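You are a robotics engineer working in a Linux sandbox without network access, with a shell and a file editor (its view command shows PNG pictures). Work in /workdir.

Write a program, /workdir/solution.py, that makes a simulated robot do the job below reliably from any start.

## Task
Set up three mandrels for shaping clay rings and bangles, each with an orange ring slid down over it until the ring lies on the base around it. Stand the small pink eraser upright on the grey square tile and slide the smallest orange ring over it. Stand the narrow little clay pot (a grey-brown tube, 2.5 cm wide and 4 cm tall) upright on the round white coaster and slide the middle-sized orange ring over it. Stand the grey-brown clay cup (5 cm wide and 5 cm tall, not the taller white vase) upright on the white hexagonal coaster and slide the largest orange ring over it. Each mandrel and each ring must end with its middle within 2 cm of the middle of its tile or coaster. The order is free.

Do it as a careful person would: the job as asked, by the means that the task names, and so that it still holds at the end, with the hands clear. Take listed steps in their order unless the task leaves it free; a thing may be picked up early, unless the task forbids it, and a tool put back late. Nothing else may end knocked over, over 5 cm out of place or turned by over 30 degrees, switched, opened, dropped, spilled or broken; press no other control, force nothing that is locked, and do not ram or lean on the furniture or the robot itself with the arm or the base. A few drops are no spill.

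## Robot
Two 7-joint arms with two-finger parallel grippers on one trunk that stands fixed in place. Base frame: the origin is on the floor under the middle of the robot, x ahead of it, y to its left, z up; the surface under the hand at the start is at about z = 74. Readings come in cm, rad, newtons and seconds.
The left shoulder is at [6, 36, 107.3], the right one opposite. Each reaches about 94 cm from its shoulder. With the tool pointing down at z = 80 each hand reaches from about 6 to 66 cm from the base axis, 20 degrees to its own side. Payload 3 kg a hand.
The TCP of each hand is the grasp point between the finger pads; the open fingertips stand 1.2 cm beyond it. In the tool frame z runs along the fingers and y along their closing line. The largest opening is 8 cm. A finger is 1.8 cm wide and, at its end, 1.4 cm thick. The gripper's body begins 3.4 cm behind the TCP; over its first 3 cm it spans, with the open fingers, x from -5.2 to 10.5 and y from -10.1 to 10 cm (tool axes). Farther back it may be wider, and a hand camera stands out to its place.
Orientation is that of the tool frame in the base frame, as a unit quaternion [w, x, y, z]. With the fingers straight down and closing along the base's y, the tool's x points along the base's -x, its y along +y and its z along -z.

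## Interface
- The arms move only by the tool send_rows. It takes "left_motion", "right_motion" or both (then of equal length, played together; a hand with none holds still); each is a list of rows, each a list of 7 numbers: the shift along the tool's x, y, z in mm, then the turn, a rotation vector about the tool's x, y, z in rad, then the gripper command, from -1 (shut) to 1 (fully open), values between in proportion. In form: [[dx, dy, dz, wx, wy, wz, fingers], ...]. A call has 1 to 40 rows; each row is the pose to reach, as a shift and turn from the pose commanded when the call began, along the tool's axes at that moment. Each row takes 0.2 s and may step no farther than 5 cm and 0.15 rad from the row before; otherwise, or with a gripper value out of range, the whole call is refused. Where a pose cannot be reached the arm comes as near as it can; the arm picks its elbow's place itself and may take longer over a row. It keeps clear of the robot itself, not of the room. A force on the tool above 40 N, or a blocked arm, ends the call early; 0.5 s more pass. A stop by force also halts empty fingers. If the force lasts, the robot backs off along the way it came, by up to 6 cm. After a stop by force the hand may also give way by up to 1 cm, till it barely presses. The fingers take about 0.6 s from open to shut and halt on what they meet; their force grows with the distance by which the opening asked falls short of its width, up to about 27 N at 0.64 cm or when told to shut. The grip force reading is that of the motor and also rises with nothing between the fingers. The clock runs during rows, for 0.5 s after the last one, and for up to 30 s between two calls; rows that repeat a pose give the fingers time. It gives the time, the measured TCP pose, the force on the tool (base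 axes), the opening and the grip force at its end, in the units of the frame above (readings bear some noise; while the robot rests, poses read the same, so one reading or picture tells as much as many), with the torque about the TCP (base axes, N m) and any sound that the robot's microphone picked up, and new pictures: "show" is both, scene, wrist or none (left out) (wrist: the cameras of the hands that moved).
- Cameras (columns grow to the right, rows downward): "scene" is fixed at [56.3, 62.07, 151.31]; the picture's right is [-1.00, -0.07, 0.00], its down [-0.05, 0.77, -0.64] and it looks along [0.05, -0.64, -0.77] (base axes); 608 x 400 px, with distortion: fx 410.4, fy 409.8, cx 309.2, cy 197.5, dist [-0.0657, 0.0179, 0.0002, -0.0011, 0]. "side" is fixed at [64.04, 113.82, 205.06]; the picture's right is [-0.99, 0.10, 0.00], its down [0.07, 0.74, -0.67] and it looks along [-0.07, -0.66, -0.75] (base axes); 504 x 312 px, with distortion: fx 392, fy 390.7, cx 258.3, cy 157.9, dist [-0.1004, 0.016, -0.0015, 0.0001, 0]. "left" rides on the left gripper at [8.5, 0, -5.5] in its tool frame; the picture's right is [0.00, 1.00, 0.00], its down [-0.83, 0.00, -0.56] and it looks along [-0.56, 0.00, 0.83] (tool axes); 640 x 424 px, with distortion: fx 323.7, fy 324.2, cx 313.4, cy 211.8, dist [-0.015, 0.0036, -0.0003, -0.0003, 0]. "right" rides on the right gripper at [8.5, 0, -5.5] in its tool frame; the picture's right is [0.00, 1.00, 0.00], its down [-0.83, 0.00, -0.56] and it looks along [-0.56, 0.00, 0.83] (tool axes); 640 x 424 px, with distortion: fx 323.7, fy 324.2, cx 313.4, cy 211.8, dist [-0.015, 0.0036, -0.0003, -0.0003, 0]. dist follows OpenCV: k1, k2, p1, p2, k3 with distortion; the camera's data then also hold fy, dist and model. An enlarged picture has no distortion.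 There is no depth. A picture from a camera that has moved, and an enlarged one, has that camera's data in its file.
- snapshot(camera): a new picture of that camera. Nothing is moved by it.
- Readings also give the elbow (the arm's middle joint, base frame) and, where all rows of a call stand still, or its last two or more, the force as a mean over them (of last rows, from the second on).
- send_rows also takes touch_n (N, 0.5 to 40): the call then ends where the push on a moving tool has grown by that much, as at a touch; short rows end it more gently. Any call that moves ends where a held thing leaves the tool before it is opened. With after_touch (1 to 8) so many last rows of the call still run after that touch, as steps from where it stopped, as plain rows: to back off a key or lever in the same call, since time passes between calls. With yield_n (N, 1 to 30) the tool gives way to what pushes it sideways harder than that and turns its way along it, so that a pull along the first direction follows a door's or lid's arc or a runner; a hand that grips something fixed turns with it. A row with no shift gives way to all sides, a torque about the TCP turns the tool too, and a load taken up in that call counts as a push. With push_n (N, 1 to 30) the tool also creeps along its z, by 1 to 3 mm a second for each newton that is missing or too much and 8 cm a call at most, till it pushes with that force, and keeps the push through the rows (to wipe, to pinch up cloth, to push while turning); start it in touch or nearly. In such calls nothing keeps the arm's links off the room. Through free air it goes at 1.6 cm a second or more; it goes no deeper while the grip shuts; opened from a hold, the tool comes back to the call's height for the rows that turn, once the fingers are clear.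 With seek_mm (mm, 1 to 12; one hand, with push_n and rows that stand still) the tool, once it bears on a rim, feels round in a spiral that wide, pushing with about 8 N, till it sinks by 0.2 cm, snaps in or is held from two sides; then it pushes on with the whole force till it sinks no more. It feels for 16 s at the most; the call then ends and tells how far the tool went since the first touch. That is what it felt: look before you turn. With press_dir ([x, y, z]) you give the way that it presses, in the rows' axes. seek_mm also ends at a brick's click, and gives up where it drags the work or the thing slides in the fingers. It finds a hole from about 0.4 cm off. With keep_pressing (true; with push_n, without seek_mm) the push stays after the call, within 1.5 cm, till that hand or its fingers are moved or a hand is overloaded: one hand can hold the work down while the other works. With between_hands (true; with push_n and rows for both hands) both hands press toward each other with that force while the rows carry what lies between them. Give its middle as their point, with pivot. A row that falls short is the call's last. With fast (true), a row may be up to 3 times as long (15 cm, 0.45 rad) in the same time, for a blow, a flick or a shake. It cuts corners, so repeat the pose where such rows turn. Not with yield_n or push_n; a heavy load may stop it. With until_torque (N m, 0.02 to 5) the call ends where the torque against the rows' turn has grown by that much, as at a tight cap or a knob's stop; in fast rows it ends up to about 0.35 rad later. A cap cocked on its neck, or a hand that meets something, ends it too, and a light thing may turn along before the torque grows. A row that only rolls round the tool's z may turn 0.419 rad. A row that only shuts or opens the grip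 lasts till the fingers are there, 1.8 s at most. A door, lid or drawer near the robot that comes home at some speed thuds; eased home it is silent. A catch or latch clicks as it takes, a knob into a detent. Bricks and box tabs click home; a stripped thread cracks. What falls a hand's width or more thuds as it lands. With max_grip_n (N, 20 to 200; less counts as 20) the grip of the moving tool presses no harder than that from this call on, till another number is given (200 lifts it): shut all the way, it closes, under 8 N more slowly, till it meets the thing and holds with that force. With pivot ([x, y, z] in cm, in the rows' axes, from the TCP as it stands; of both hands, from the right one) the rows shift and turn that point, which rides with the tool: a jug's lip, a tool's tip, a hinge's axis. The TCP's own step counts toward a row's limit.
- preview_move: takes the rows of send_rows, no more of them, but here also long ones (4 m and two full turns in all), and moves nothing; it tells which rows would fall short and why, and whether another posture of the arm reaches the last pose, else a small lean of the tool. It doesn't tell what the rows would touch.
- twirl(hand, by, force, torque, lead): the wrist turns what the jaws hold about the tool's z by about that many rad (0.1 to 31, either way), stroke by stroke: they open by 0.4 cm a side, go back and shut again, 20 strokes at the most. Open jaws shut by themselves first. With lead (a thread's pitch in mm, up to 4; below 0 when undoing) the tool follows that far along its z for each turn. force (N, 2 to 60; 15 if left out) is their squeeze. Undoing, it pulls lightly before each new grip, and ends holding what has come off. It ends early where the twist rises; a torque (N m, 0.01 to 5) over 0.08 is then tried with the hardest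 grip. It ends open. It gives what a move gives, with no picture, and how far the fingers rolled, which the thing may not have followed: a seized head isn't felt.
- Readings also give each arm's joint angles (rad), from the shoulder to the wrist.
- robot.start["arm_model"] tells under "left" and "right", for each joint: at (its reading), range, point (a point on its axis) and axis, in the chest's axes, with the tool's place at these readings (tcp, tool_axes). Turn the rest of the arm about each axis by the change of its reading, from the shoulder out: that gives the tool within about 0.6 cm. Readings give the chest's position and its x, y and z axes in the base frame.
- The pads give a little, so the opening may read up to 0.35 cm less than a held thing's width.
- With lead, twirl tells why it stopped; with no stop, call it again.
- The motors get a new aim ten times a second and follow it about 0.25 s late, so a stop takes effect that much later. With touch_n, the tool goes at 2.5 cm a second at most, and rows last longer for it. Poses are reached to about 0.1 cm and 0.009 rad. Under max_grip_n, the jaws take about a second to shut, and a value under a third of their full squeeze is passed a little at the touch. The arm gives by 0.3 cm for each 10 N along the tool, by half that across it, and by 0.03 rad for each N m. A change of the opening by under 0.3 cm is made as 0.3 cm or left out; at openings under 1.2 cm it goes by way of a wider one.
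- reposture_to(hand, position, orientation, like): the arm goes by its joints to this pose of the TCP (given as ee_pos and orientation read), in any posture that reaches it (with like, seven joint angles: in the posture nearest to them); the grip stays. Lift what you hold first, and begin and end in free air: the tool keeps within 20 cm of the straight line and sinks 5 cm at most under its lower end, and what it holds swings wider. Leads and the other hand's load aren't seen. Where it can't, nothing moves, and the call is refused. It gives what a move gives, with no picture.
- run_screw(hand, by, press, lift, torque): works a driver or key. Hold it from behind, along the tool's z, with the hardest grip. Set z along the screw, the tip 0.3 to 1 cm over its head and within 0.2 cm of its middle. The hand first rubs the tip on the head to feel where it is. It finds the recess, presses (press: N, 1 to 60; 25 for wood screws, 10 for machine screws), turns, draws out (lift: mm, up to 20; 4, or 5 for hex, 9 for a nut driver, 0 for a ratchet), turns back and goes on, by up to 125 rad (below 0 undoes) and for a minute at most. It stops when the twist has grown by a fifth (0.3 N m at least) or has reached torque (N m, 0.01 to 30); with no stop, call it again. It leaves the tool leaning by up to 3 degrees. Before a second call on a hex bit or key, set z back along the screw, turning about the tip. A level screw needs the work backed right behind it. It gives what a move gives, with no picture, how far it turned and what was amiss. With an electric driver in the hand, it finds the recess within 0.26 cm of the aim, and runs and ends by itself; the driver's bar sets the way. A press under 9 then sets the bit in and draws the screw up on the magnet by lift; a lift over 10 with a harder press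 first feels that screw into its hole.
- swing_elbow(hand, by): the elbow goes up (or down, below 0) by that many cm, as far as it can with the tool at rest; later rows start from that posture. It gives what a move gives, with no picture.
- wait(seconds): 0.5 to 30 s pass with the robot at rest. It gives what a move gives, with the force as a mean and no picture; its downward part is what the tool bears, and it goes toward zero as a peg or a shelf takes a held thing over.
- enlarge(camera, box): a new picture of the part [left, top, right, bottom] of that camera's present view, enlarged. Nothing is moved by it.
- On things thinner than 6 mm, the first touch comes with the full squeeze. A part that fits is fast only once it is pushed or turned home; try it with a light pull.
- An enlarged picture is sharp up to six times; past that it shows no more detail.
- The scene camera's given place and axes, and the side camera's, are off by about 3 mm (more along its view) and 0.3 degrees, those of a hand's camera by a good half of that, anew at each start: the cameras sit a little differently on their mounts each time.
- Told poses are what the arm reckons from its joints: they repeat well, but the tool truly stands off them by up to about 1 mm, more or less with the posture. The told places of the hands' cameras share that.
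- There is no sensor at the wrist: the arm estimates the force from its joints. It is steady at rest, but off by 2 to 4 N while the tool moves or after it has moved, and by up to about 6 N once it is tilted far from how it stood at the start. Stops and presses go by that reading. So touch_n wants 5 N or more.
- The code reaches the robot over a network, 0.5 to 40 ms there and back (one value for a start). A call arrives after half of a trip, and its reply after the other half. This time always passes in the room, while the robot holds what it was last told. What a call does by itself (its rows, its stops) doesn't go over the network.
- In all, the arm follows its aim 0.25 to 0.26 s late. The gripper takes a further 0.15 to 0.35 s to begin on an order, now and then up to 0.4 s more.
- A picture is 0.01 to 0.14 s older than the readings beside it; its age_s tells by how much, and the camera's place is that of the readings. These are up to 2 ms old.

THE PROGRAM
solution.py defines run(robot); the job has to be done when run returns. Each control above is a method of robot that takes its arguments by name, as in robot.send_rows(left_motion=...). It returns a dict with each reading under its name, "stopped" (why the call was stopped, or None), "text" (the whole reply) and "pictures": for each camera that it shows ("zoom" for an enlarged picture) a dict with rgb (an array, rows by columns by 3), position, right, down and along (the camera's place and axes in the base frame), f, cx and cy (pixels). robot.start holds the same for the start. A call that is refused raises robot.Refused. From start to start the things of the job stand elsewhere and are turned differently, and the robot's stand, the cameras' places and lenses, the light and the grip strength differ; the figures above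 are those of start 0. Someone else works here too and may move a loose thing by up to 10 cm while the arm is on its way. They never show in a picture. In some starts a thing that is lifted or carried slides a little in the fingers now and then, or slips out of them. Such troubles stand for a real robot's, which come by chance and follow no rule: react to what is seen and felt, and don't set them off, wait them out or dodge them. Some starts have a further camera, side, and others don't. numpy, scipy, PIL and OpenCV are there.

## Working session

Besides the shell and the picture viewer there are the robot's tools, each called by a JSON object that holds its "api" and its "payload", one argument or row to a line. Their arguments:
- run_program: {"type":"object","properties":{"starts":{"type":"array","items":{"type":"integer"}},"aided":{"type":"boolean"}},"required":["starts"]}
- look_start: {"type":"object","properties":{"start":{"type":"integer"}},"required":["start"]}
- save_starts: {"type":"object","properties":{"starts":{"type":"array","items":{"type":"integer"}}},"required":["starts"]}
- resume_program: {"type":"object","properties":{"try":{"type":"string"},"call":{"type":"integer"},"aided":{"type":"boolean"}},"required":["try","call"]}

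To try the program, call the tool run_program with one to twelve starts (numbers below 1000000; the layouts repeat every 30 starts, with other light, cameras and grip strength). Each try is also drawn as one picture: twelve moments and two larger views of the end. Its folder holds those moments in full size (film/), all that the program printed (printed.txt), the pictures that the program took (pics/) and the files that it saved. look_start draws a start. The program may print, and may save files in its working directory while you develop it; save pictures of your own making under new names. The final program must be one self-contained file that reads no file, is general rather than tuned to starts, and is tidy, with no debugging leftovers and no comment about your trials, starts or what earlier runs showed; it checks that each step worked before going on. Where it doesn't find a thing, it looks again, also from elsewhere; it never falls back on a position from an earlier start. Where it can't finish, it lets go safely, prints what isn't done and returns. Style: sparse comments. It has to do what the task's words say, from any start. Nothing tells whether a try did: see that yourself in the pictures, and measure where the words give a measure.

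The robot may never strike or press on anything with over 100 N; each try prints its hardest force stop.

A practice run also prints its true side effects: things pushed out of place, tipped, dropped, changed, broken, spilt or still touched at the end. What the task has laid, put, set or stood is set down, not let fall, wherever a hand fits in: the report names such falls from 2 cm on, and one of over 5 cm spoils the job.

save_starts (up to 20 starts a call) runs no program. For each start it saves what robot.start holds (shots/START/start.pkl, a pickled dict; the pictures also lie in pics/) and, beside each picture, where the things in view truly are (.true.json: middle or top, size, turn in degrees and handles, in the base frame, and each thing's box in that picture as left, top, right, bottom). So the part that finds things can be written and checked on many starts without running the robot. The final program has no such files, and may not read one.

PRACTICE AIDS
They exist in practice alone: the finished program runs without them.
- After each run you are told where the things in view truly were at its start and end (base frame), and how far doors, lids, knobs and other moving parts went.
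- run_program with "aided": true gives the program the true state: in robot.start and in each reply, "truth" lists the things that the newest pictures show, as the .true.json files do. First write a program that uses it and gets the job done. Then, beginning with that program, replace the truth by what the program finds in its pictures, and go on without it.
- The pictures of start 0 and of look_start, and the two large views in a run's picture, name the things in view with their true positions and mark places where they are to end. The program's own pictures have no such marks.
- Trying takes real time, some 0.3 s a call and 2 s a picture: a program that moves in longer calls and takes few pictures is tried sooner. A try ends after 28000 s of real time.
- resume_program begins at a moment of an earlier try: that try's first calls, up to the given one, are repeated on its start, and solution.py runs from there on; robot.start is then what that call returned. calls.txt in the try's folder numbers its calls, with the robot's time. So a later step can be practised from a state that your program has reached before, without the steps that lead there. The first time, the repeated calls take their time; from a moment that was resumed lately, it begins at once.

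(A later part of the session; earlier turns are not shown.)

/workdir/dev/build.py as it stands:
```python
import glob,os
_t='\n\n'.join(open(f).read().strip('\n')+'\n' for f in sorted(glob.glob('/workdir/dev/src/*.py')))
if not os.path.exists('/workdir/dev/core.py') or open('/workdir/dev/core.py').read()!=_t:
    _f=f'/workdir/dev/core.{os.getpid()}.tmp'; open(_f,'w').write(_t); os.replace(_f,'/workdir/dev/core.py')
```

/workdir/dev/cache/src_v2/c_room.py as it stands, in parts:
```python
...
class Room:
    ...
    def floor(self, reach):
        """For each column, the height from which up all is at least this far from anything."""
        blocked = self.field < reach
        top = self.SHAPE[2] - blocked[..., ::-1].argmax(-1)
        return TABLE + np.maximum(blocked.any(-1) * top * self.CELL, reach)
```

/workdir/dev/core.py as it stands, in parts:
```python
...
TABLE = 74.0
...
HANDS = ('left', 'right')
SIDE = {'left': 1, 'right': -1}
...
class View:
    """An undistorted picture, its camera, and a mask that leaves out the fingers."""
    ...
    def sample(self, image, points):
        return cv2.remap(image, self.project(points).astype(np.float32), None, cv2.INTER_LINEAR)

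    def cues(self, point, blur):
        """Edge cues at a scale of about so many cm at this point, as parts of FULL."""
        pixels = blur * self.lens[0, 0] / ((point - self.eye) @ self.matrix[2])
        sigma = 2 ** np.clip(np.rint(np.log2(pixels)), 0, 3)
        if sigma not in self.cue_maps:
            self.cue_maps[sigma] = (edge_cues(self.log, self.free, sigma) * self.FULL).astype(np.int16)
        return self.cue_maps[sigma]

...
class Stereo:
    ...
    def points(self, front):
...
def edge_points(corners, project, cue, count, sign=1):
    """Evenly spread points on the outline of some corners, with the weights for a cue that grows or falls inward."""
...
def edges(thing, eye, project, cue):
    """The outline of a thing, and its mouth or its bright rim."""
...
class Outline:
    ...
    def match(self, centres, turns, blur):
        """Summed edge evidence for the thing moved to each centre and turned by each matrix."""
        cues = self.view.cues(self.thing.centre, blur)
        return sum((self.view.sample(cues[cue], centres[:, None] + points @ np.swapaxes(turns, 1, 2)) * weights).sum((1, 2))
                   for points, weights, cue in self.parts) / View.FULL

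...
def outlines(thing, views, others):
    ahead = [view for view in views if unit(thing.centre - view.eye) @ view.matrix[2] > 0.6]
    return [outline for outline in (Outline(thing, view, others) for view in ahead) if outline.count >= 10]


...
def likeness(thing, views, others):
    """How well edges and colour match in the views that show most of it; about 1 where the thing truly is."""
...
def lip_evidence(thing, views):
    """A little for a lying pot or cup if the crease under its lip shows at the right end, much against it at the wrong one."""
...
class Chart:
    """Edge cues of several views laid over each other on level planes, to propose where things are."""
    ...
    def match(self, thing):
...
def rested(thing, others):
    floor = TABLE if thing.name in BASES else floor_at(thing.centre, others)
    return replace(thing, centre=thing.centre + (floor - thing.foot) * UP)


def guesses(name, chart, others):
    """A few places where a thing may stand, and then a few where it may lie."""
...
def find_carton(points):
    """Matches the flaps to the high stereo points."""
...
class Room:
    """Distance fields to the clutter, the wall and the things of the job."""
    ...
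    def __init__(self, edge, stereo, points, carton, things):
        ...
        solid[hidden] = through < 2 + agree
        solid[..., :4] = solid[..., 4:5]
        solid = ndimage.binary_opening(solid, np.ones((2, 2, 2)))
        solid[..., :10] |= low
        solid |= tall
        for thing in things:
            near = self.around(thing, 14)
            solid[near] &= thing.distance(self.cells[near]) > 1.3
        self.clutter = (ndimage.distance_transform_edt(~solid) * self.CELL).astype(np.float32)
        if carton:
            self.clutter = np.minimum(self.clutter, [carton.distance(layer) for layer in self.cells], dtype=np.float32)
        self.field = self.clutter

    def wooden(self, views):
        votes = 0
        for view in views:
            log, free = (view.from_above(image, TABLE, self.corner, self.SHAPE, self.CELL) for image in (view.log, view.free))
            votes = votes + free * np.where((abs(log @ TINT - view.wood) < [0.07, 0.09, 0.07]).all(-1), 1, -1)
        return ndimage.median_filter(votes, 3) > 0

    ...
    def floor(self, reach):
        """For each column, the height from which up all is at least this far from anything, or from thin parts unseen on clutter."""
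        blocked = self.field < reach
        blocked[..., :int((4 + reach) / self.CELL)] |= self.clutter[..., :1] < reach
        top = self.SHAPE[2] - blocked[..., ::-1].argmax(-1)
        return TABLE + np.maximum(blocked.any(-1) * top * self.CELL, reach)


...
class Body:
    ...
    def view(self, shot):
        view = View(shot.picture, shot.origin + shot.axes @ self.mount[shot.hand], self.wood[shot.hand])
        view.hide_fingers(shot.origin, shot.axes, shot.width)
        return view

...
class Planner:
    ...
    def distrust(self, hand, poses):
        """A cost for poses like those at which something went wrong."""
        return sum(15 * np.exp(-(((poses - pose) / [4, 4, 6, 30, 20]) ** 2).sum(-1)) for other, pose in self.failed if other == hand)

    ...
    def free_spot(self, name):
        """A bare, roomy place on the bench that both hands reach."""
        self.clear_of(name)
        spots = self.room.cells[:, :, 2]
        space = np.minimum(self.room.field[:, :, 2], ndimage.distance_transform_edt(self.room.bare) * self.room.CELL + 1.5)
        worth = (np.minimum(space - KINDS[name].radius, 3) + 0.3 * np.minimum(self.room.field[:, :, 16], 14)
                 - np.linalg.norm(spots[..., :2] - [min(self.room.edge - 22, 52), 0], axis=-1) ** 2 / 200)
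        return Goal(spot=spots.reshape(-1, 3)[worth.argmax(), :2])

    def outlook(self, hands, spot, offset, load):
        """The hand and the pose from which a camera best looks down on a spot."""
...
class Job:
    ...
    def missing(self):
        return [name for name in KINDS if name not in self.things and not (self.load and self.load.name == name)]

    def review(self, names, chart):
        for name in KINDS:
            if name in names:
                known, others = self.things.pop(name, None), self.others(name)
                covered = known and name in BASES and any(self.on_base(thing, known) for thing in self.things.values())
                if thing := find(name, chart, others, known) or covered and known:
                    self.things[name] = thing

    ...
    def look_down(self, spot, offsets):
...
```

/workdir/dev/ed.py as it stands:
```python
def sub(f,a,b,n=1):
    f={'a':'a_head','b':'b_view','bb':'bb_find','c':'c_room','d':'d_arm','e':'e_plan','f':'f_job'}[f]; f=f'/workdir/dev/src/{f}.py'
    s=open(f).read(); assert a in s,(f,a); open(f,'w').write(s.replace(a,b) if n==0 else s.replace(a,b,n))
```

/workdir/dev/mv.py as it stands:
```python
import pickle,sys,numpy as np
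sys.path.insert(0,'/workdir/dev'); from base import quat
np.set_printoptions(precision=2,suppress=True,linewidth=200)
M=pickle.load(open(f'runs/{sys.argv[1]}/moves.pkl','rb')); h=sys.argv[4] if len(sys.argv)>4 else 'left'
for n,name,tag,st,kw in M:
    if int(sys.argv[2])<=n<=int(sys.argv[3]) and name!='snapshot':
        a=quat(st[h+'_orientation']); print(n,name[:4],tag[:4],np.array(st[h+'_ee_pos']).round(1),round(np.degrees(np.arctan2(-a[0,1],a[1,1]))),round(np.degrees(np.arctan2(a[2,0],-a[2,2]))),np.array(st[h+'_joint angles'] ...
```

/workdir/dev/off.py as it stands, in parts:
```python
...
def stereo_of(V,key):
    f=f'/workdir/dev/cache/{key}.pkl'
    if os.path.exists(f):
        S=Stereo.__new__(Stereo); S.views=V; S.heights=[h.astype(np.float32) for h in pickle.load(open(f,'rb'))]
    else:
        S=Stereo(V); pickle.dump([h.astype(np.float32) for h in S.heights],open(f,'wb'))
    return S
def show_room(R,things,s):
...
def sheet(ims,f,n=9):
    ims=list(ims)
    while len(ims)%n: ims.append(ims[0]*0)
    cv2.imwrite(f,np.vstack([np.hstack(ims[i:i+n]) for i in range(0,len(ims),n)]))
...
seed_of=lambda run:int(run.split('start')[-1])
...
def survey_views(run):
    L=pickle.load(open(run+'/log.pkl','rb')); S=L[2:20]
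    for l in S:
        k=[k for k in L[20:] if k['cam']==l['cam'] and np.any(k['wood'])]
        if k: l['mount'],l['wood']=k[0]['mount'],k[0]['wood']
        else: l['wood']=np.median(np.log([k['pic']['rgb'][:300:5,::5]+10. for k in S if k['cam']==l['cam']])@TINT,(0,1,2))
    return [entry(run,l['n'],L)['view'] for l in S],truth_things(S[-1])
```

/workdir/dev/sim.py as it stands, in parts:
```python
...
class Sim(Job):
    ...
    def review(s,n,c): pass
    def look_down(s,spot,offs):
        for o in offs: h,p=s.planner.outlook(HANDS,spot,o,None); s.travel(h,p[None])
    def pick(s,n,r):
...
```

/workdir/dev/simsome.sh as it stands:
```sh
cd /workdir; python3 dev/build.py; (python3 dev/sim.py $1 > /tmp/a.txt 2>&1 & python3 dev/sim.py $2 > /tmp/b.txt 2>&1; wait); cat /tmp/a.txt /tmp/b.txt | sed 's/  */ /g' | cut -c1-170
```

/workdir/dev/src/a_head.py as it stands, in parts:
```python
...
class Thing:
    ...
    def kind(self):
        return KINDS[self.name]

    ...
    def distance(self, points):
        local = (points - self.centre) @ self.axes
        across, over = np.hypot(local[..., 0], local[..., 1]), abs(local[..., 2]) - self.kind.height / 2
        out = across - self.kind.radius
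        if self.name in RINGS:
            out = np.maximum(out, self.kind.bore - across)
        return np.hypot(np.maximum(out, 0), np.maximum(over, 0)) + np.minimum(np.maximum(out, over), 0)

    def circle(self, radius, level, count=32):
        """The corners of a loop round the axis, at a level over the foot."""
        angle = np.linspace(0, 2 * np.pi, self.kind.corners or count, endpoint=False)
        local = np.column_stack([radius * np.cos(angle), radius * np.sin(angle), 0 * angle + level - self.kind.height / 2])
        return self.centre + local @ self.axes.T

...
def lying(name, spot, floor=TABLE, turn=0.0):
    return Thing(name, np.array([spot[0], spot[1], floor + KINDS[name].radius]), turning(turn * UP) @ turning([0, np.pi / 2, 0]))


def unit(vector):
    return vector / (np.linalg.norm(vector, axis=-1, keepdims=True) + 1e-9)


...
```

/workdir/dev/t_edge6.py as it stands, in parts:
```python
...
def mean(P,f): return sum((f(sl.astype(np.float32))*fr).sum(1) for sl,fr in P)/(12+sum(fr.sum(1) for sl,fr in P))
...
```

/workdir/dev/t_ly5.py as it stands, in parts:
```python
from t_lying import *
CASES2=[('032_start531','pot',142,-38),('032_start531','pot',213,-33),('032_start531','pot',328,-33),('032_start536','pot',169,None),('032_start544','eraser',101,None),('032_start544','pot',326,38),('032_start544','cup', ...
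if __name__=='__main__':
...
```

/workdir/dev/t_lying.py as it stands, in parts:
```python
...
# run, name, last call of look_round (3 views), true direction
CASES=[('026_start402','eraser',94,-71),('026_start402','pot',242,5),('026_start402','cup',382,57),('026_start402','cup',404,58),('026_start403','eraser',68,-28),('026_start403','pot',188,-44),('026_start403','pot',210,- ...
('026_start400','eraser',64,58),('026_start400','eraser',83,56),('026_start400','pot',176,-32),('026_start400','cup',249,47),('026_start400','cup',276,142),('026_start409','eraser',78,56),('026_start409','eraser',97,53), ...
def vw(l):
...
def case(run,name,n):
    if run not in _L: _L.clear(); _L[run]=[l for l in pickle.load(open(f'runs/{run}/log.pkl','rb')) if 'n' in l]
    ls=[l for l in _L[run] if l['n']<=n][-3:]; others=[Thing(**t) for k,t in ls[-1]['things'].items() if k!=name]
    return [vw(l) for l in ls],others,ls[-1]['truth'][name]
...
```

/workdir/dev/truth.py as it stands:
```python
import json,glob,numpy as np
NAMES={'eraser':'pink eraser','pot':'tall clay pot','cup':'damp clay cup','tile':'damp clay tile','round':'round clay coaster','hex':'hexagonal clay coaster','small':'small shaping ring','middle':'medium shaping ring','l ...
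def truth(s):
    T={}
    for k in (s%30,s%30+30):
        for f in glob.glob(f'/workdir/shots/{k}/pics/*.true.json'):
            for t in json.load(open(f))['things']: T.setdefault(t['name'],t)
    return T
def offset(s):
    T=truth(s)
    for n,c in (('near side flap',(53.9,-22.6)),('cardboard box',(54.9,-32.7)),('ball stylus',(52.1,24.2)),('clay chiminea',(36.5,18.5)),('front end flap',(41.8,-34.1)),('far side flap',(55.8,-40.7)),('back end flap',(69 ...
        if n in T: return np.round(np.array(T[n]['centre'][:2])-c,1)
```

```bash
cd /workdir; cat > dev/t_ly7.py <<'EOF'
from t_lying import *
import t_ly5
old=core.edges
def edges2(thing,eye,project,cue):
    yield from old(thing,eye,project,cue)
    k=thing.kind
    if k.tint==CLAY and not thing.upright and unit(eye-thing.centre+thing.axis*k.height/2)@thing.axis<-.15:
        yield edge_points(thing.circle(*k.profile[0]),project,ANY,32)
def both(th,V,others):
    out=[]
    for e in (old,edges2):
        core.edges=e; t=fit(th,V,others,[.3,.3,.1,.06],UP,(.03,.03,1,.09)); S=outlines(t,V,others)
        m=np.array([o.match(t.centre[None],np.eye(3)[None],.04)[0]/o.count for o in S])
        out.append(f'{likeness(t,V,others):.2f} min {m.min():.2f} mean {m.mean():.2f}')
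    # interior roughness
    inner=[]
    for o in S:
        p=np.vstack([t.centre+f*(o.edges[0][0]-t.centre) for f in (.25,.5)]); c=o.view.sample(o.view.cues(t.centre,.04)[ANY],p[None])[0]/View.FULL; inner.append(np.linalg.norm(c,axis=1).mean())
    core.edges=old
    return ' | '.join(out)+f' inner {np.median(inner):.2f}'
for run,name,n,d in t_ly5.CASES2[:4]+t_ly5.CASES2[5:]+CASES[1:4]+CASES[5:7]:
    V,others,t=case(run,name,n); d=t['yaw']+90 if d is None else d
    th=lying(name,t['centre'],TABLE,np.radians(d)); th.centre[2]=max(t['centre'][2],th.centre[2]-.05); print('T',run[-3:],name,n,both(th,V,others))
for run,name,n in [('032_start402','pot',250),('032_start402','pot',327),('032_start402','cup',93),('032_start531','pot',142),('032_start531','cup',328),('026_start403','pot',188),('032_start544','pot',263),('026_start409','cup',407),('026_start409','cup',145),('026_start409','cup',234),('026_start409','pot',279)]:
    V,others,t=case(run,name,n); ch=Chart(V,np.mean([v.eye[:2] for v in V],0),15); C=[]
    for g in guesses(name,ch,others):
        if not g.upright and np.linalg.norm(g.centre[:2]-t['centre'][:2])>2.5+g.kind.radius and g.centre[1]>-22:
            th=fit(rested(g,others),V,others,[.3,.3,.1,.06],UP,(.03,.03,1,.09)); C.append((likeness(th,V,others)+lip_evidence(th,V),th))
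    w,th=max(C,key=lambda c:c[0]); print('F',run[-3:],name,n,(th.centre[:2]-offset(seed_of(run))).round(),both(th,V,others))
EOF
python3 dev/t_ly7.py
```

```text
T 531 pot 142 0.63 min 0.33 mean 0.38 | 0.57 min 0.32 mean 0.39 inner 0.35
T 531 pot 213 0.60 min 0.28 mean 0.35 | 0.58 min 0.33 mean 0.37 inner 0.34
T 531 pot 328 0.91 min 0.46 mean 0.54 | 0.91 min 0.46 mean 0.54 inner 0.38
T 536 pot 169 0.65 min 0.36 mean 0.40 | 0.63 min 0.38 mean 0.40 inner 0.31
T 544 pot 326 0.82 min 0.51 mean 0.52 | 0.90 min 0.48 mean 0.55 inner 0.30
T 544 cup 395 0.85 min 0.45 mean 0.48 | 0.79 min 0.42 mean 0.44 inner 0.25
T 531 cup 381 0.85 min 0.45 mean 0.48 | 0.85 min 0.43 mean 0.47 inner 0.19
T 402 pot 250 0.80 min 0.42 mean 0.49 | 0.73 min 0.45 mean 0.47 inner 0.38
T 402 pot 242 0.71 min 0.39 mean 0.45 | 0.87 min 0.37 mean 0.51 inner 0.37
T 402 cup 382 0.97 min 0.50 mean 0.54 | 0.98 min 0.50 mean 0.54 inner 0.24
T 402 cup 404 0.99 min 0.42 mean 0.51 | 0.93 min 0.45 mean 0.53 inner 0.20
T 403 pot 188 0.70 min 0.42 mean 0.44 | 0.51 min 0.31 mean 0.37 inner 0.27
T 403 pot 210 0.76 min 0.37 mean 0.48 | 0.76 min 0.37 mean 0.48 inner 0.28
F 402 pot 250 [37.  4.] 0.53 min 0.24 mean 0.29 | 0.53 min 0.24 mean 0.29 inner 0.47
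F 402 pot 327 [44. -6.] 0.64 min 0.14 mean 0.32 | 0.37 min 0.04 mean 0.18 inner 0.25
F 402 cup 93 [40.  1.] 0.68 min 0.16 mean 0.31 | 0.68 min 0.16 mean 0.31 inner 0.04
F 531 pot 142 [33.  7.] 0.70 min 0.16 mean 0.32 | 0.70 min 0.16 mean 0.32 inner 0.23
F 531 cup 328 [48. -9.] 0.77 min 0.10 mean 0.40 | 0.59 min 0.05 mean 0.26 inner 0.28
F 403 pot 188 [36.  5.] 0.66 min 0.26 mean 0.37 | 0.66 min 0.26 mean 0.37 inner 0.42
F 544 pot 263 [36.  5.] 0.59 min 0.27 mean 0.35 | 0.59 min 0.27 mean 0.35 inner 0.42
F 409 cup 407 [48. 25.] 0.88 min 0.59 mean 0.59 | 0.66 min 0.42 mean 0.42 inner 0.15
F 409 cup 145 [45. -3.] 0.69 min 0.43 mean 0.43 | 0.56 min 0.34 mean 0.34 inner 0.12
F 409 cup 234 [49. 25.] 0.80 min 0.52 mean 0.52 | 0.80 min 0.52 mean 0.52 inner 0.21
F 409 pot 279 [ 47. -13.] 0.53 min 0.22 mean 0.33 | 0.48 min 0.22 mean 0.30 inner 0.16
```

```bash
cd /workdir; python3 - <<'EOF'
import sys; sys.path.insert(0,'dev')
from ed import sub
sub('e', '''    def outlook(self, hands, spot, offset, load):
        """The hand and the pose from which a camera best looks down on a spot."""
''', '''    def outlook(self, hands, spot, offset, turn, load):
        """The hand and the pose from which a camera best looks down on a spot, with the hand turned by about so much."""
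''')
sub('e', '''            costs = (np.exp(np.minimum(5 - 2 * gaps, 8)) + 10 * np.exp(-sight) + strain[:, -1] + 3 * slant + 0.3 * poses[:, 2]
                     + abs(poses - self.body.pose(hand)) @ [0.05, 0.05, 0, 0.015, 0] + self.distrust(hand, poses)
                     + (max(-SIDE[hand] * spot[1] - 8, 0) / 8) ** 2)
''', '''            change = abs(abs(poses - self.body.pose(hand)) - [0, 0, 0, turn, 0]) @ [0.05, 0.05, 0, 0.02, 0]
            costs = (np.exp(np.minimum(5 - 2 * gaps, 8)) + 10 * np.exp(-sight) + strain[:, -1] + 3 * slant + 0.3 * poses[:, 2]
                     + change + self.distrust(hand, poses) + (max(-SIDE[hand] * spot[1] - 8, 0) / 8) ** 2)
''')
sub('f', '''    def look_down(self, spot, offsets):
        views = []
        for offset in offsets:
            hand, pose = self.planner.outlook([self.hand] if self.load or views else HANDS, spot, offset, self.load)
''', '''    def look_down(self, spot, offsets, turn=0):
        views = []
        for offset in offsets:
            hands = [self.hand] if self.load or views else HANDS
            hand, pose = self.planner.outlook(hands, spot, offset, 0 if views else turn, self.load)
''')
sub('f', '''        """Finds the things near a spot again, and those that are missing, from three places."""
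''', '''        """Finds the things near a spot again, and those that are missing: from one side, and if need be from the other."""
''')
sub('f', '''        self.review(near + self.missing(), self.look_down(spot, ((3, 0), (-3, 5), (-3, -5))))
        self.spots, self.looks_left = [], 2
''', '''        for turn in (0, 180):
            if self.missing() or not turn:
                self.review(near + self.missing(), self.look_down(spot, ((3, 0), (-3, 5), (-3, -5)), turn))
        self.spots, self.looks_left = [], 2
''')
sub('bb', '''        if worth > max(bar, best - start) and all(other.distance(thing.centre) > thing.kind.radius / 2 for other in rivals):
            found, best = rested(thing, others), worth + start
''', '''        confirmed = guess is known or len(outlines(thing, views, others)) >= min(len(views), 2)
        if confirmed and worth > max(bar, best - start) and all(other.distance(thing.centre) > thing.kind.radius / 2 for other in rivals):
            found, best = rested(thing, others), worth + start
''')
EOF
python3 dev/build.py; cat dev/t_plan.py | head -40; python3 dev/mv.py 032_start536 408 419 right | cut -c1-200; python3 dev/mv.py 032_start531 488 495 left | cut -c1-200;  grep -E "^\[(49[0-9]|50[0-9]) " runs/032_start531/log.txt | cut -c1-170 | head
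```

```text
from off import *
import copy
from harness import fmt
class FakeBody:
    def __init__(s,seed):
        st=pickle.load(open(f'shots/{seed%30}/start.pkl','rb'))
        s.arms={h:Arm(st['arm_model'][h],np.array(st['chest position']),np.array(st['chest axes'])) for h in HANDS}
        s.q={h:np.array(st[h+'_joint angles']) for h in HANDS}; s.p={h:np.r_[st[h+'_ee_pos'],0,0] for h in HANDS}
    def pose(s,h): return s.p[h]
    def joints(s,h): return s.q[h]
def carton(s): return Carton(*(np.array([54.9,-32.7])+offset(s)),np.radians(6.1))
def room_of(s,T):
    L=pickle.load(open(f'runs/006_start{s}/log.pkl','rb'))
    V=[mkview(l) for l in L if l['tag']=='top']; E=70+offset(s)[0]; S=stereo_of(V,s)
    for v in V: v.wood=np.median(np.log(v.rgb[:300:5,::5]+10.)@TINT,(0,1))
    return Room(E,S,S.points(E-BENCH_DEPTH),carton(s),T.values())
R0=room_of(30,true_things(30))
def moved_room(s):
    d=offset(s)-offset(30); R=copy.copy(R0); R.edge=R0.edge+d[0]; R.corner=R0.corner+np.r_[d,0]; R.cells=R0.cells+np.r_[d,0]; return R
def gaps(P,route,load):
    S=np.concatenate([between(a,b,6) for a,b in zip(route.poses,route.poses[1:])])
    return [round(float((P.room.gap(to_base(S,x[:,:3]))-x[:,3]).min()),1) for x in(fingers(opening(load),load),HAND_SHAPE[route.hand])]
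if __name__=='__main__':
  for s in map(int,sys.argv[1:]):
    T=true_things(s); J=Job.__new__(Job); J.things=T; P=J.planner=Planner(moved_room(s),FakeBody(s),T); t=time.time(); order=[]
    for i in range(12):
        st=J.choose()
        if st is None: break
        c,n,g,goal=st; load=T[n].relative(g.poses[0,:3],tool_axes(g.poses[0])); d=P.best_set_down(g.hand,load,goal); a2=gaps(P,d,load); P.clear_of(n); a=gaps(P,g,load)
        k=lambda x:round(np.linalg.norm(x.poses[2,:2]-x.poses[0,:2])); order.append(n+g.hand[0].upper())
        if g.cost+d.cost>9 or not goal.base: print(f'{s:2} {n:7}{g.hand:6}tilt {g.poses[0,4]:4.0f} pick {g.cost:5.1f} yaw {g.poses[0,3]:5.0f} k{k(g)} {a} | put {d.cost:5.1f} yaw {d.poses[0,3]:5.0f} k{k(d)} {a2} {fmt(goal)}')
        p=goal.point(T); T[n]=standing(n,p,p[2])
    if len(order)!=6 or order[0][0]!='e' or time.time()-t>15: print(s,order,f'{time.time()-t:.0f}s')
408 send pick [ 48.  -61.9 108. ] 0 0 [-0.62 -0.17  0.07  2.24  0.01  1.06 -0.56] [-1. -4.  0.] 7.99
409 send pick [ 44.6 -41.5 108. ] 44 16 [-0.35 -0.39  0.27  2.42 -0.11  1.28 -0.83] [-0. -1.  1.] 6.52
410 send pick [ 41.3 -21.5 103.1] 87 31 [-0.08 -0.33  0.64  2.47 -0.27  1.25 -0.88] [ 0. -4.  0.] 6.52
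411 repo pick [ 41.3 -21.5 103.1] 87 31 [ 0.48 -0.27  0.11  2.46 -0.42  1.3  -0.75] [-1. -2.  2.] 6.52
412 send pick [38.6 -5.5 91.4] 122 44 [ 0.67  0.17  0.33  2.34 -0.81  1.19 -0.6 ] [-2. -4.  1.] 6.52
413 send pick [37.4  2.5 83.6] 139 50 [ 0.8   0.47  0.34  2.18 -1.1   1.21 -0.5 ] [-3. -4.  2.] 6.52
415 send pick [37.4  2.5 79.7] 139 50 [ 0.81  0.57  0.32  2.15 -1.15  1.18 -0.43] [-0. -3.  3.] 6.52
417 send pick [37.4  2.4 76.7] 139 50 [ 0.82  0.64  0.3   2.11 -1.18  1.16 -0.39] [-2. -2.  2.] 6.52
418 send star [37.4  2.4 83.7] 139 50 [ 0.8   0.47  0.34  2.18 -1.1   1.2  -0.49] [-0. -5.  2.] 6.52
419 send look [36.2  2.5 85. ] 143 38 [ 0.7   0.34  0.38  2.3  -1.03  0.97 -0.63] [-2. -5.  1.] 7.99
488 send pick [60.6 15.5 84.3] 0 1 [ 0.24  0.46  0.12  2.08 -0.07  0.62  0.4 ] [0. 1. 0.] 7.99
489 send pick [64.  26.8 83.1] 0 0 [ 0.08  0.48  0.07  2.08 -0.07  0.58  0.2 ] [1. 0. 0.] 7.99
491 send pick [64.  26.9 79.2] 0 0 [ 0.09  0.57  0.06  2.06 -0.08  0.5   0.21] [2. 1. 3.] 7.99
493 send pick [64.  26.9 76.3] 0 0 [ 0.1   0.64  0.05  2.04 -0.08  0.47  0.22] [-1.  0.  2.] 7.99
494 send star [64.  27.  83.1] 0 0 [ 0.07  0.48  0.08  2.08 -0.06  0.58  0.19] [ 2.  0. -0.] 7.99
495 send look [62.9 26.9 85. ] -46 9 [ 0.01  0.47  0.17  2.02 -0.25  0.79 -0.45] [ 2.  2. -1.] 7.99
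[490 855s]    find large 1 large@[64.05, 26.85, 75.0] like 0.81 ERR [0.05, -0.15, 0.0] tilt 0/0
[492 857s]    find large 1 large@[64.01, 26.93, 75.0] like 0.75 ERR [0.01, -0.07, 0.0] tilt 0/0
[493 860s] send_rows pick {'touch_n': 9} stopped in row 6 (left hand): the force on the tool changed by as much as was asked; the commanded pose now lies on the row's lin
[493 860s] PRINT Trying again: the hand met something on its way down.
[494 862s] > look_round [64.01, 26.93, 76.1, 0.0, 0.0]
[494 862s]    outlook (left, right) -> (left, [61.01, 26.93, 85.0, -120.0, 22.0])
[498 867s]    outlook (left) -> (left, [61.01, 31.93, 85.0, -120.0, 22.0])
[500 869s]    outlook (left) -> (left, [61.01, 21.93, 85.0, -120.0, 22.0])
[502 871s]    find large 3 large@[64.03, 26.92, 75.0] like 0.84 ERR [0.03, -0.08, 0.0] tilt 0/0
[502 871s] > pick large left [64.03, 26.92, 76.1, -130.0, 0.0] aside 0 cost 0.8
```

```bash
cd /workdir; python3 - <<'EOF'
import sys; sys.path.insert(0,'dev')
from ed import sub
sub('c', '''        """For each column, the height from which up all is at least this far from anything, or from thin parts unseen on clutter."""
        blocked = self.field < reach
        blocked[..., :int((4 + reach) / self.CELL)] |= self.clutter[..., :1] < reach
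''', '''        """For each column, the height from which up all is at least this far from anything."""
        blocked = self.field < reach
''')
sub('c', '''        self.clutter = (ndimage.distance_transform_edt(~solid) * self.CELL).astype(np.float32)
''', '''        # Broad, flat clutter may carry thin parts that stereo misses.
        flat = ndimage.binary_opening(solid[..., 2] & ~solid[..., 5], np.ones((4, 4)))
        suspect = ndimage.binary_dilation(flat, iterations=3)[..., None] & (self.cells[..., 2] <= TABLE + 4)
        self.clutter = np.minimum(self.distance_to(solid), self.distance_to(suspect) + 0.7)
''')
sub('c', '''    def wooden(self, views):''', '''    def distance_to(self, solid):
        return ndimage.distance_transform_edt(~solid, self.CELL).astype(np.float32) if solid.any() else np.full(solid.shape, 99, np.float32)

    def wooden(self, views):''')
sub('e', "ndimage.distance_transform_edt(self.room.bare) * self.room.CELL + 1.5", "self.room.distance_to(~self.room.bare) + 1.5")
EOF
cat > dev/t_room2.py <<'EOF'
from off import *
ims=[]
for run in sys.argv[1:]:
    run='runs/'+run; V,T=survey_views(run); s=seed_of(run); S=stereo_of(V,'r'+run[5:]); E=70+offset(s)[0]; P=S.points(E-44); c=find_carton(P)
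    R=Room(E,S,P,c,T.values()); im=show_room(R,T,s); m=cv2.resize((abs(R.clutter[...,8]-.7)<1e-3).astype(np.uint8),None,fx=3,fy=3,interpolation=cv2.INTER_NEAREST)
    cv2.drawContours(im,cv2.findContours(m,cv2.RETR_LIST,cv2.CHAIN_APPROX_NONE)[0],-1,(255,0,255),1)
    for p in ((32.4,-4.4),(36.1,-1.3)): p=p+offset(s); cv2.circle(im,(int((p[1]-R.corner[1])*6+1),int((p[0]-R.corner[0])*6+1)),2,(0,255,0),-1)
    ims.append(im[50:350,110:720])
sheet(ims,'dev/m1.png',2)
EOF
python3 dev/t_room2.py 032_start531 032_start536 032_start544 028_start521 028_start523 028_start517 028_start515 028_start505
```

```text
(no output)
```

View /workdir/dev/m1.png

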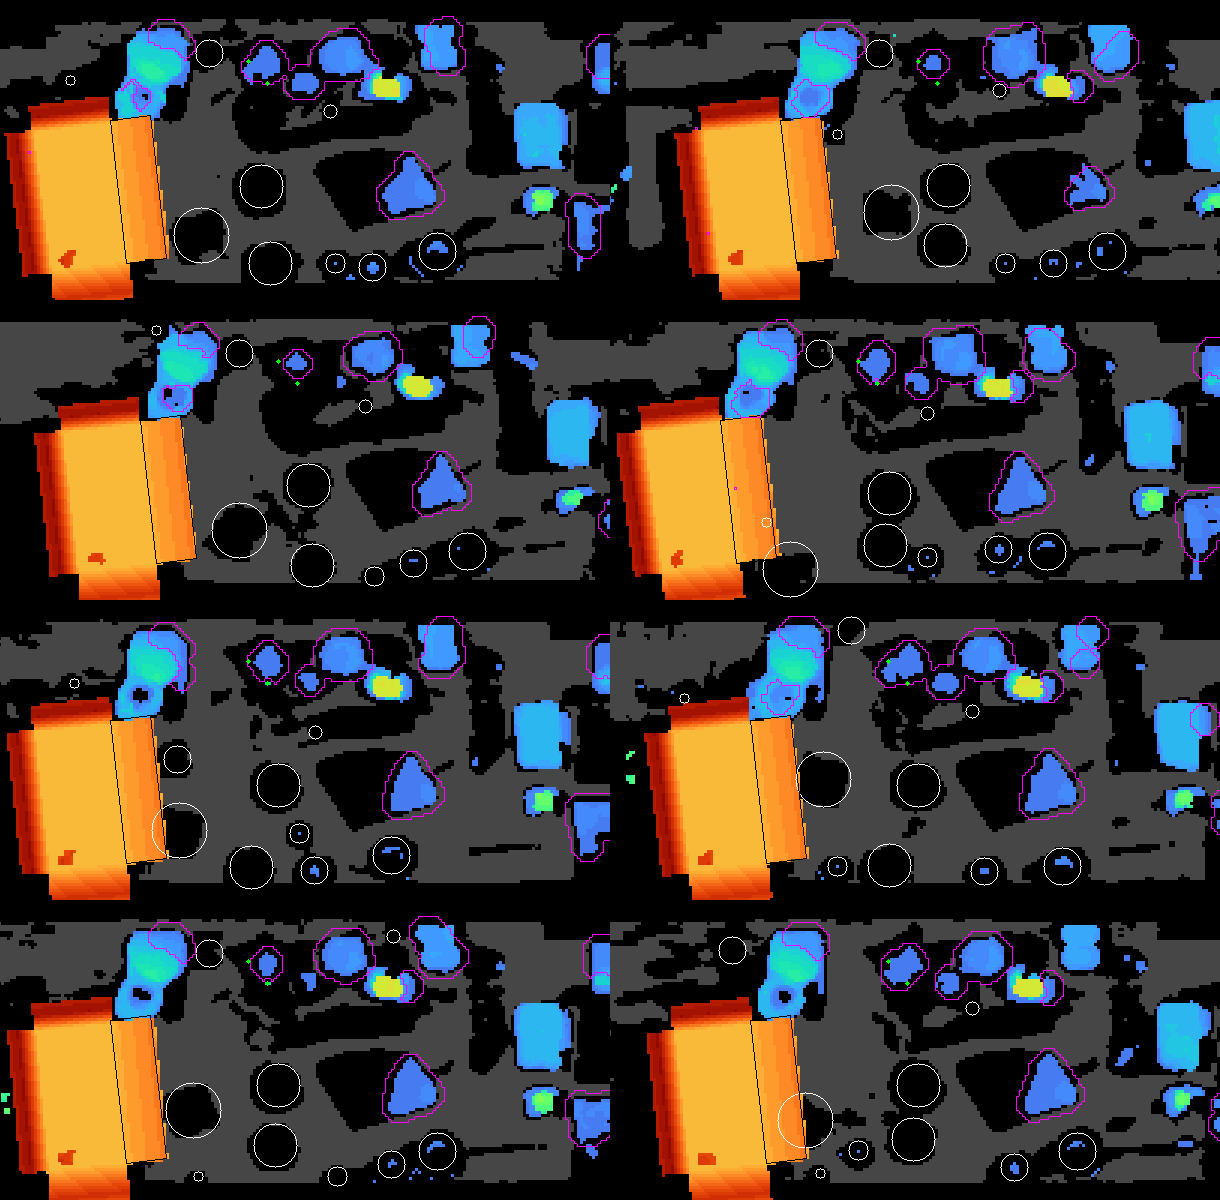

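```bash
cd /workdir; sed -i 's/~solid\[..., 5\], np.ones((4, 4)))/~solid[..., 5], np.ones((3, 3)))/' dev/src/c_room.py; sed -i 's/def look_down(s,spot,offs):/def look_down(s,spot,offs,turn=0):/; s/outlook(HANDS,spot,o,None)/outlook(HANDS,spot,o,turn,None)/' dev/sim.py; cat dev/simall.sh; time bash dev/simsome.sh "$(seq 0 2 28) 531 536 521" "$(seq 1 2 29) 544 515 517" | awk '{ if ($0 ~ /sim /) { n=0; for(i=2;i<=NF;i++){ if($i=="sim") break; n++}; if (n!=6) print } else print }' | cut -c1-150
```

```text
cd /workdir; python3 dev/build.py; (python3 dev/sim.py $(seq ${1:-0} 2 ${2:-29}) > /tmp/a.txt 2>&1 & python3 dev/sim.py $(seq $((${1:-0}+1)) 2 ${2:-29}) > /tmp/b.txt 2>&1; wait); cat /tmp/a.txt /tmp/b.txt | cut -c1-170
 8 eraser left pick 14.3 yaw -90 t -34 [0.1, 0.2] | put 2.1 yaw -80 t -30 [6.6, 1.8] tile [0. 0.] slack 0.57 j4 q3 0.4
12 eraser left pick 15.8 yaw -20 t -17 [0.1, 0.7] | put 0.9 yaw -100 t -17 [4.7, 3.6] None [42. -7.5] slack 0.45 j4 q3 0.7
12 small left pick 3.1 yaw -160 t -34 [2.5, 2.5] | put 11.7 yaw -90 t -38 [4.3, 0.4] tile [0. 0.] slack 0.73 j6 q3 0.7
12 large left pick 6.2 yaw -60 t -34 [0.6, 0.7] | put 5.7 yaw -90 t -34 [0.8, 1.4] hex [0. 0.] slack 0.69 j4 q3 0.3
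12 eraL eraL smaL smaL potR midL cupL larL sim 285s cpu 38s rep 16 dev 0.5 slack 0.15 j4 q3 0.8
22 small left pick 4.8 yaw -90 t -34 [0.5, 1.5] | put 9.8 yaw -90 t -38 [4.0, 0.5] tile [0. 0.] slack 0.63 j2 q3 0.7
531 eraser left pick 13.5 yaw 10 t -9 [4.4, 1.2] | put 1.4 yaw -60 t -9 [5.5, 1.7] tile [0. 0.] slack 0.44 j4 q3 0.6
521 eraser left pick 27.9 yaw -100 t -34 [0.2, -0.3] | put 2.6 yaw -90 t -30 [5.8, 1.9] None [45.5 -8. ] slack 0.66 j4 q3 0.6
521 small right pick 3.5 yaw 140 t 34 [0.7, 3.1] | put 9.2 yaw 120 t 34 [3.8, 0.2] tile [0. 0.] slack 0.71 j2 q3 0.1
521 eraL eraR smaR potL midL cupL larL sim 241s cpu 28s rep 11 dev 0.5 slack 0.36 j4 q3 0.6
7 eraR eraL smaR smaL potL midL cupL larL sim 283s cpu 26s rep 7 dev 0.5 slack 0.35 j4 q3 0.6
 9 eraser left pick 11.0 yaw -40 t -24 [1.9, 1.1] | put 3.5 yaw -40 t -28 [4.7, 2.2] tile [0. 0.] slack 0.47 j2 q3 0.3
11 eraser left pick 19.3 yaw -100 t -34 [1.7, -0.1] | put 2.4 yaw -100 t -30 [6.8, 3.4] None [45. -8.5] slack 0.60 j4 q3 0.4
11 small right pick 3.5 yaw 130 t 34 [0.8, 2.6] | put 9.2 yaw 120 t 34 [4.0, 0.2] tile [0. 0.] slack 0.66 j2 q3 0.1
11 eraL eraR smaR potL midL cupL larL sim 236s cpu 25s rep 7 dev 0.5 slack 0.36 j4 q3 0.5
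13 eraser left pick 13.2 yaw -30 t -24 [3.0, 1.1] | put 2.9 yaw -100 t -24 [5.5, 1.4] tile [0. 1.1] slack 0.52 j4 q3 0.5
17 eraser left pick 22.8 yaw -100 t -34 [0.1, 0.0] | put 3.0 yaw -80 t -34 [4.8, 2.0] tile [0. 1.1] slack 0.54 j4 q3 0.4
19 cup left pick 12.5 yaw -10 t -17 [5.2, 2.1] | put 0.5 yaw -30 t -17 [5.8, 4.0] hex [0. 0.] slack 0.67 j2 q3 0.3
21 eraser left pick 12.7 yaw -20 t -17 [4.0, 1.4] | put 0.9 yaw -70 t -17 [5.5, 2.4] tile [0. 0.] slack 0.60 j4 q3 0.5
25 eraser right pick 18.6 yaw 130 t 34 [0.4, -0.0] | put 2.1 yaw 40 t 30 [8.4, 3.5] None [49. -4.] slack 0.77 j2 q3 0.4
25 small left pick 3.0 yaw -90 t -34 [5.3, 3.2] | put 10.3 yaw -80 t -38 [2.9, 0.3] tile [0. 0.] slack 0.61 j6 q3 0.8
25 eraR eraL smaL smaL potL midL cupL larL sim 241s cpu 34s rep 7 dev 0.5 slack 0.45 j4 q3 0.8
29 eraser left pick 11.9 yaw -70 t -17 [0.5, 0.1] | put 0.8 yaw -50 t -17 [5.4, 3.6] None [45. -8.5] slack 0.56 j6 q3 0.3
29 eraL eraL smaL smaL potL midL cupL larL sim 241s cpu 33s rep 9 dev 0.5 slack 0.36 j4 q3 0.7
517 small right pick 10.0 yaw 140 t 34 [0.2, 1.5] | put 2.3 yaw 110 t 30 [3.2, 2.7] None [58.5 -5. ] slack 0.51 j2 q3 0.2
517 eraR eraL smaR smaL potL midL cupL larL sim 272s cpu 33s rep 5 dev 0.5 slack 0.35 j4 q3 0.4
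real	5m29.843s
user	10m20.417s
sys	0m10.005s
```

```bash
cd /workdir; python3 dev/build.py; grep -n "np.ones((3, 3)))" dev/src/c_room.py; grep -n "for turn in (0, 180)" dev/core.py; cat solution.py; ls runs | tail -5
```

```text
86:        flat = ndimage.binary_opening(solid[..., 2] & ~solid[..., 5], np.ones((3, 3)))
1314:        for turn in (0, 180):
import sys; sys.path.insert(0,'/workdir/dev')
import harness, inject
def run(robot): harness.go(robot, inject.drops(dict(eraser=1,pot=2,cup=2)))
031_start518
032_start402
032_start531
032_start536
032_start544
```

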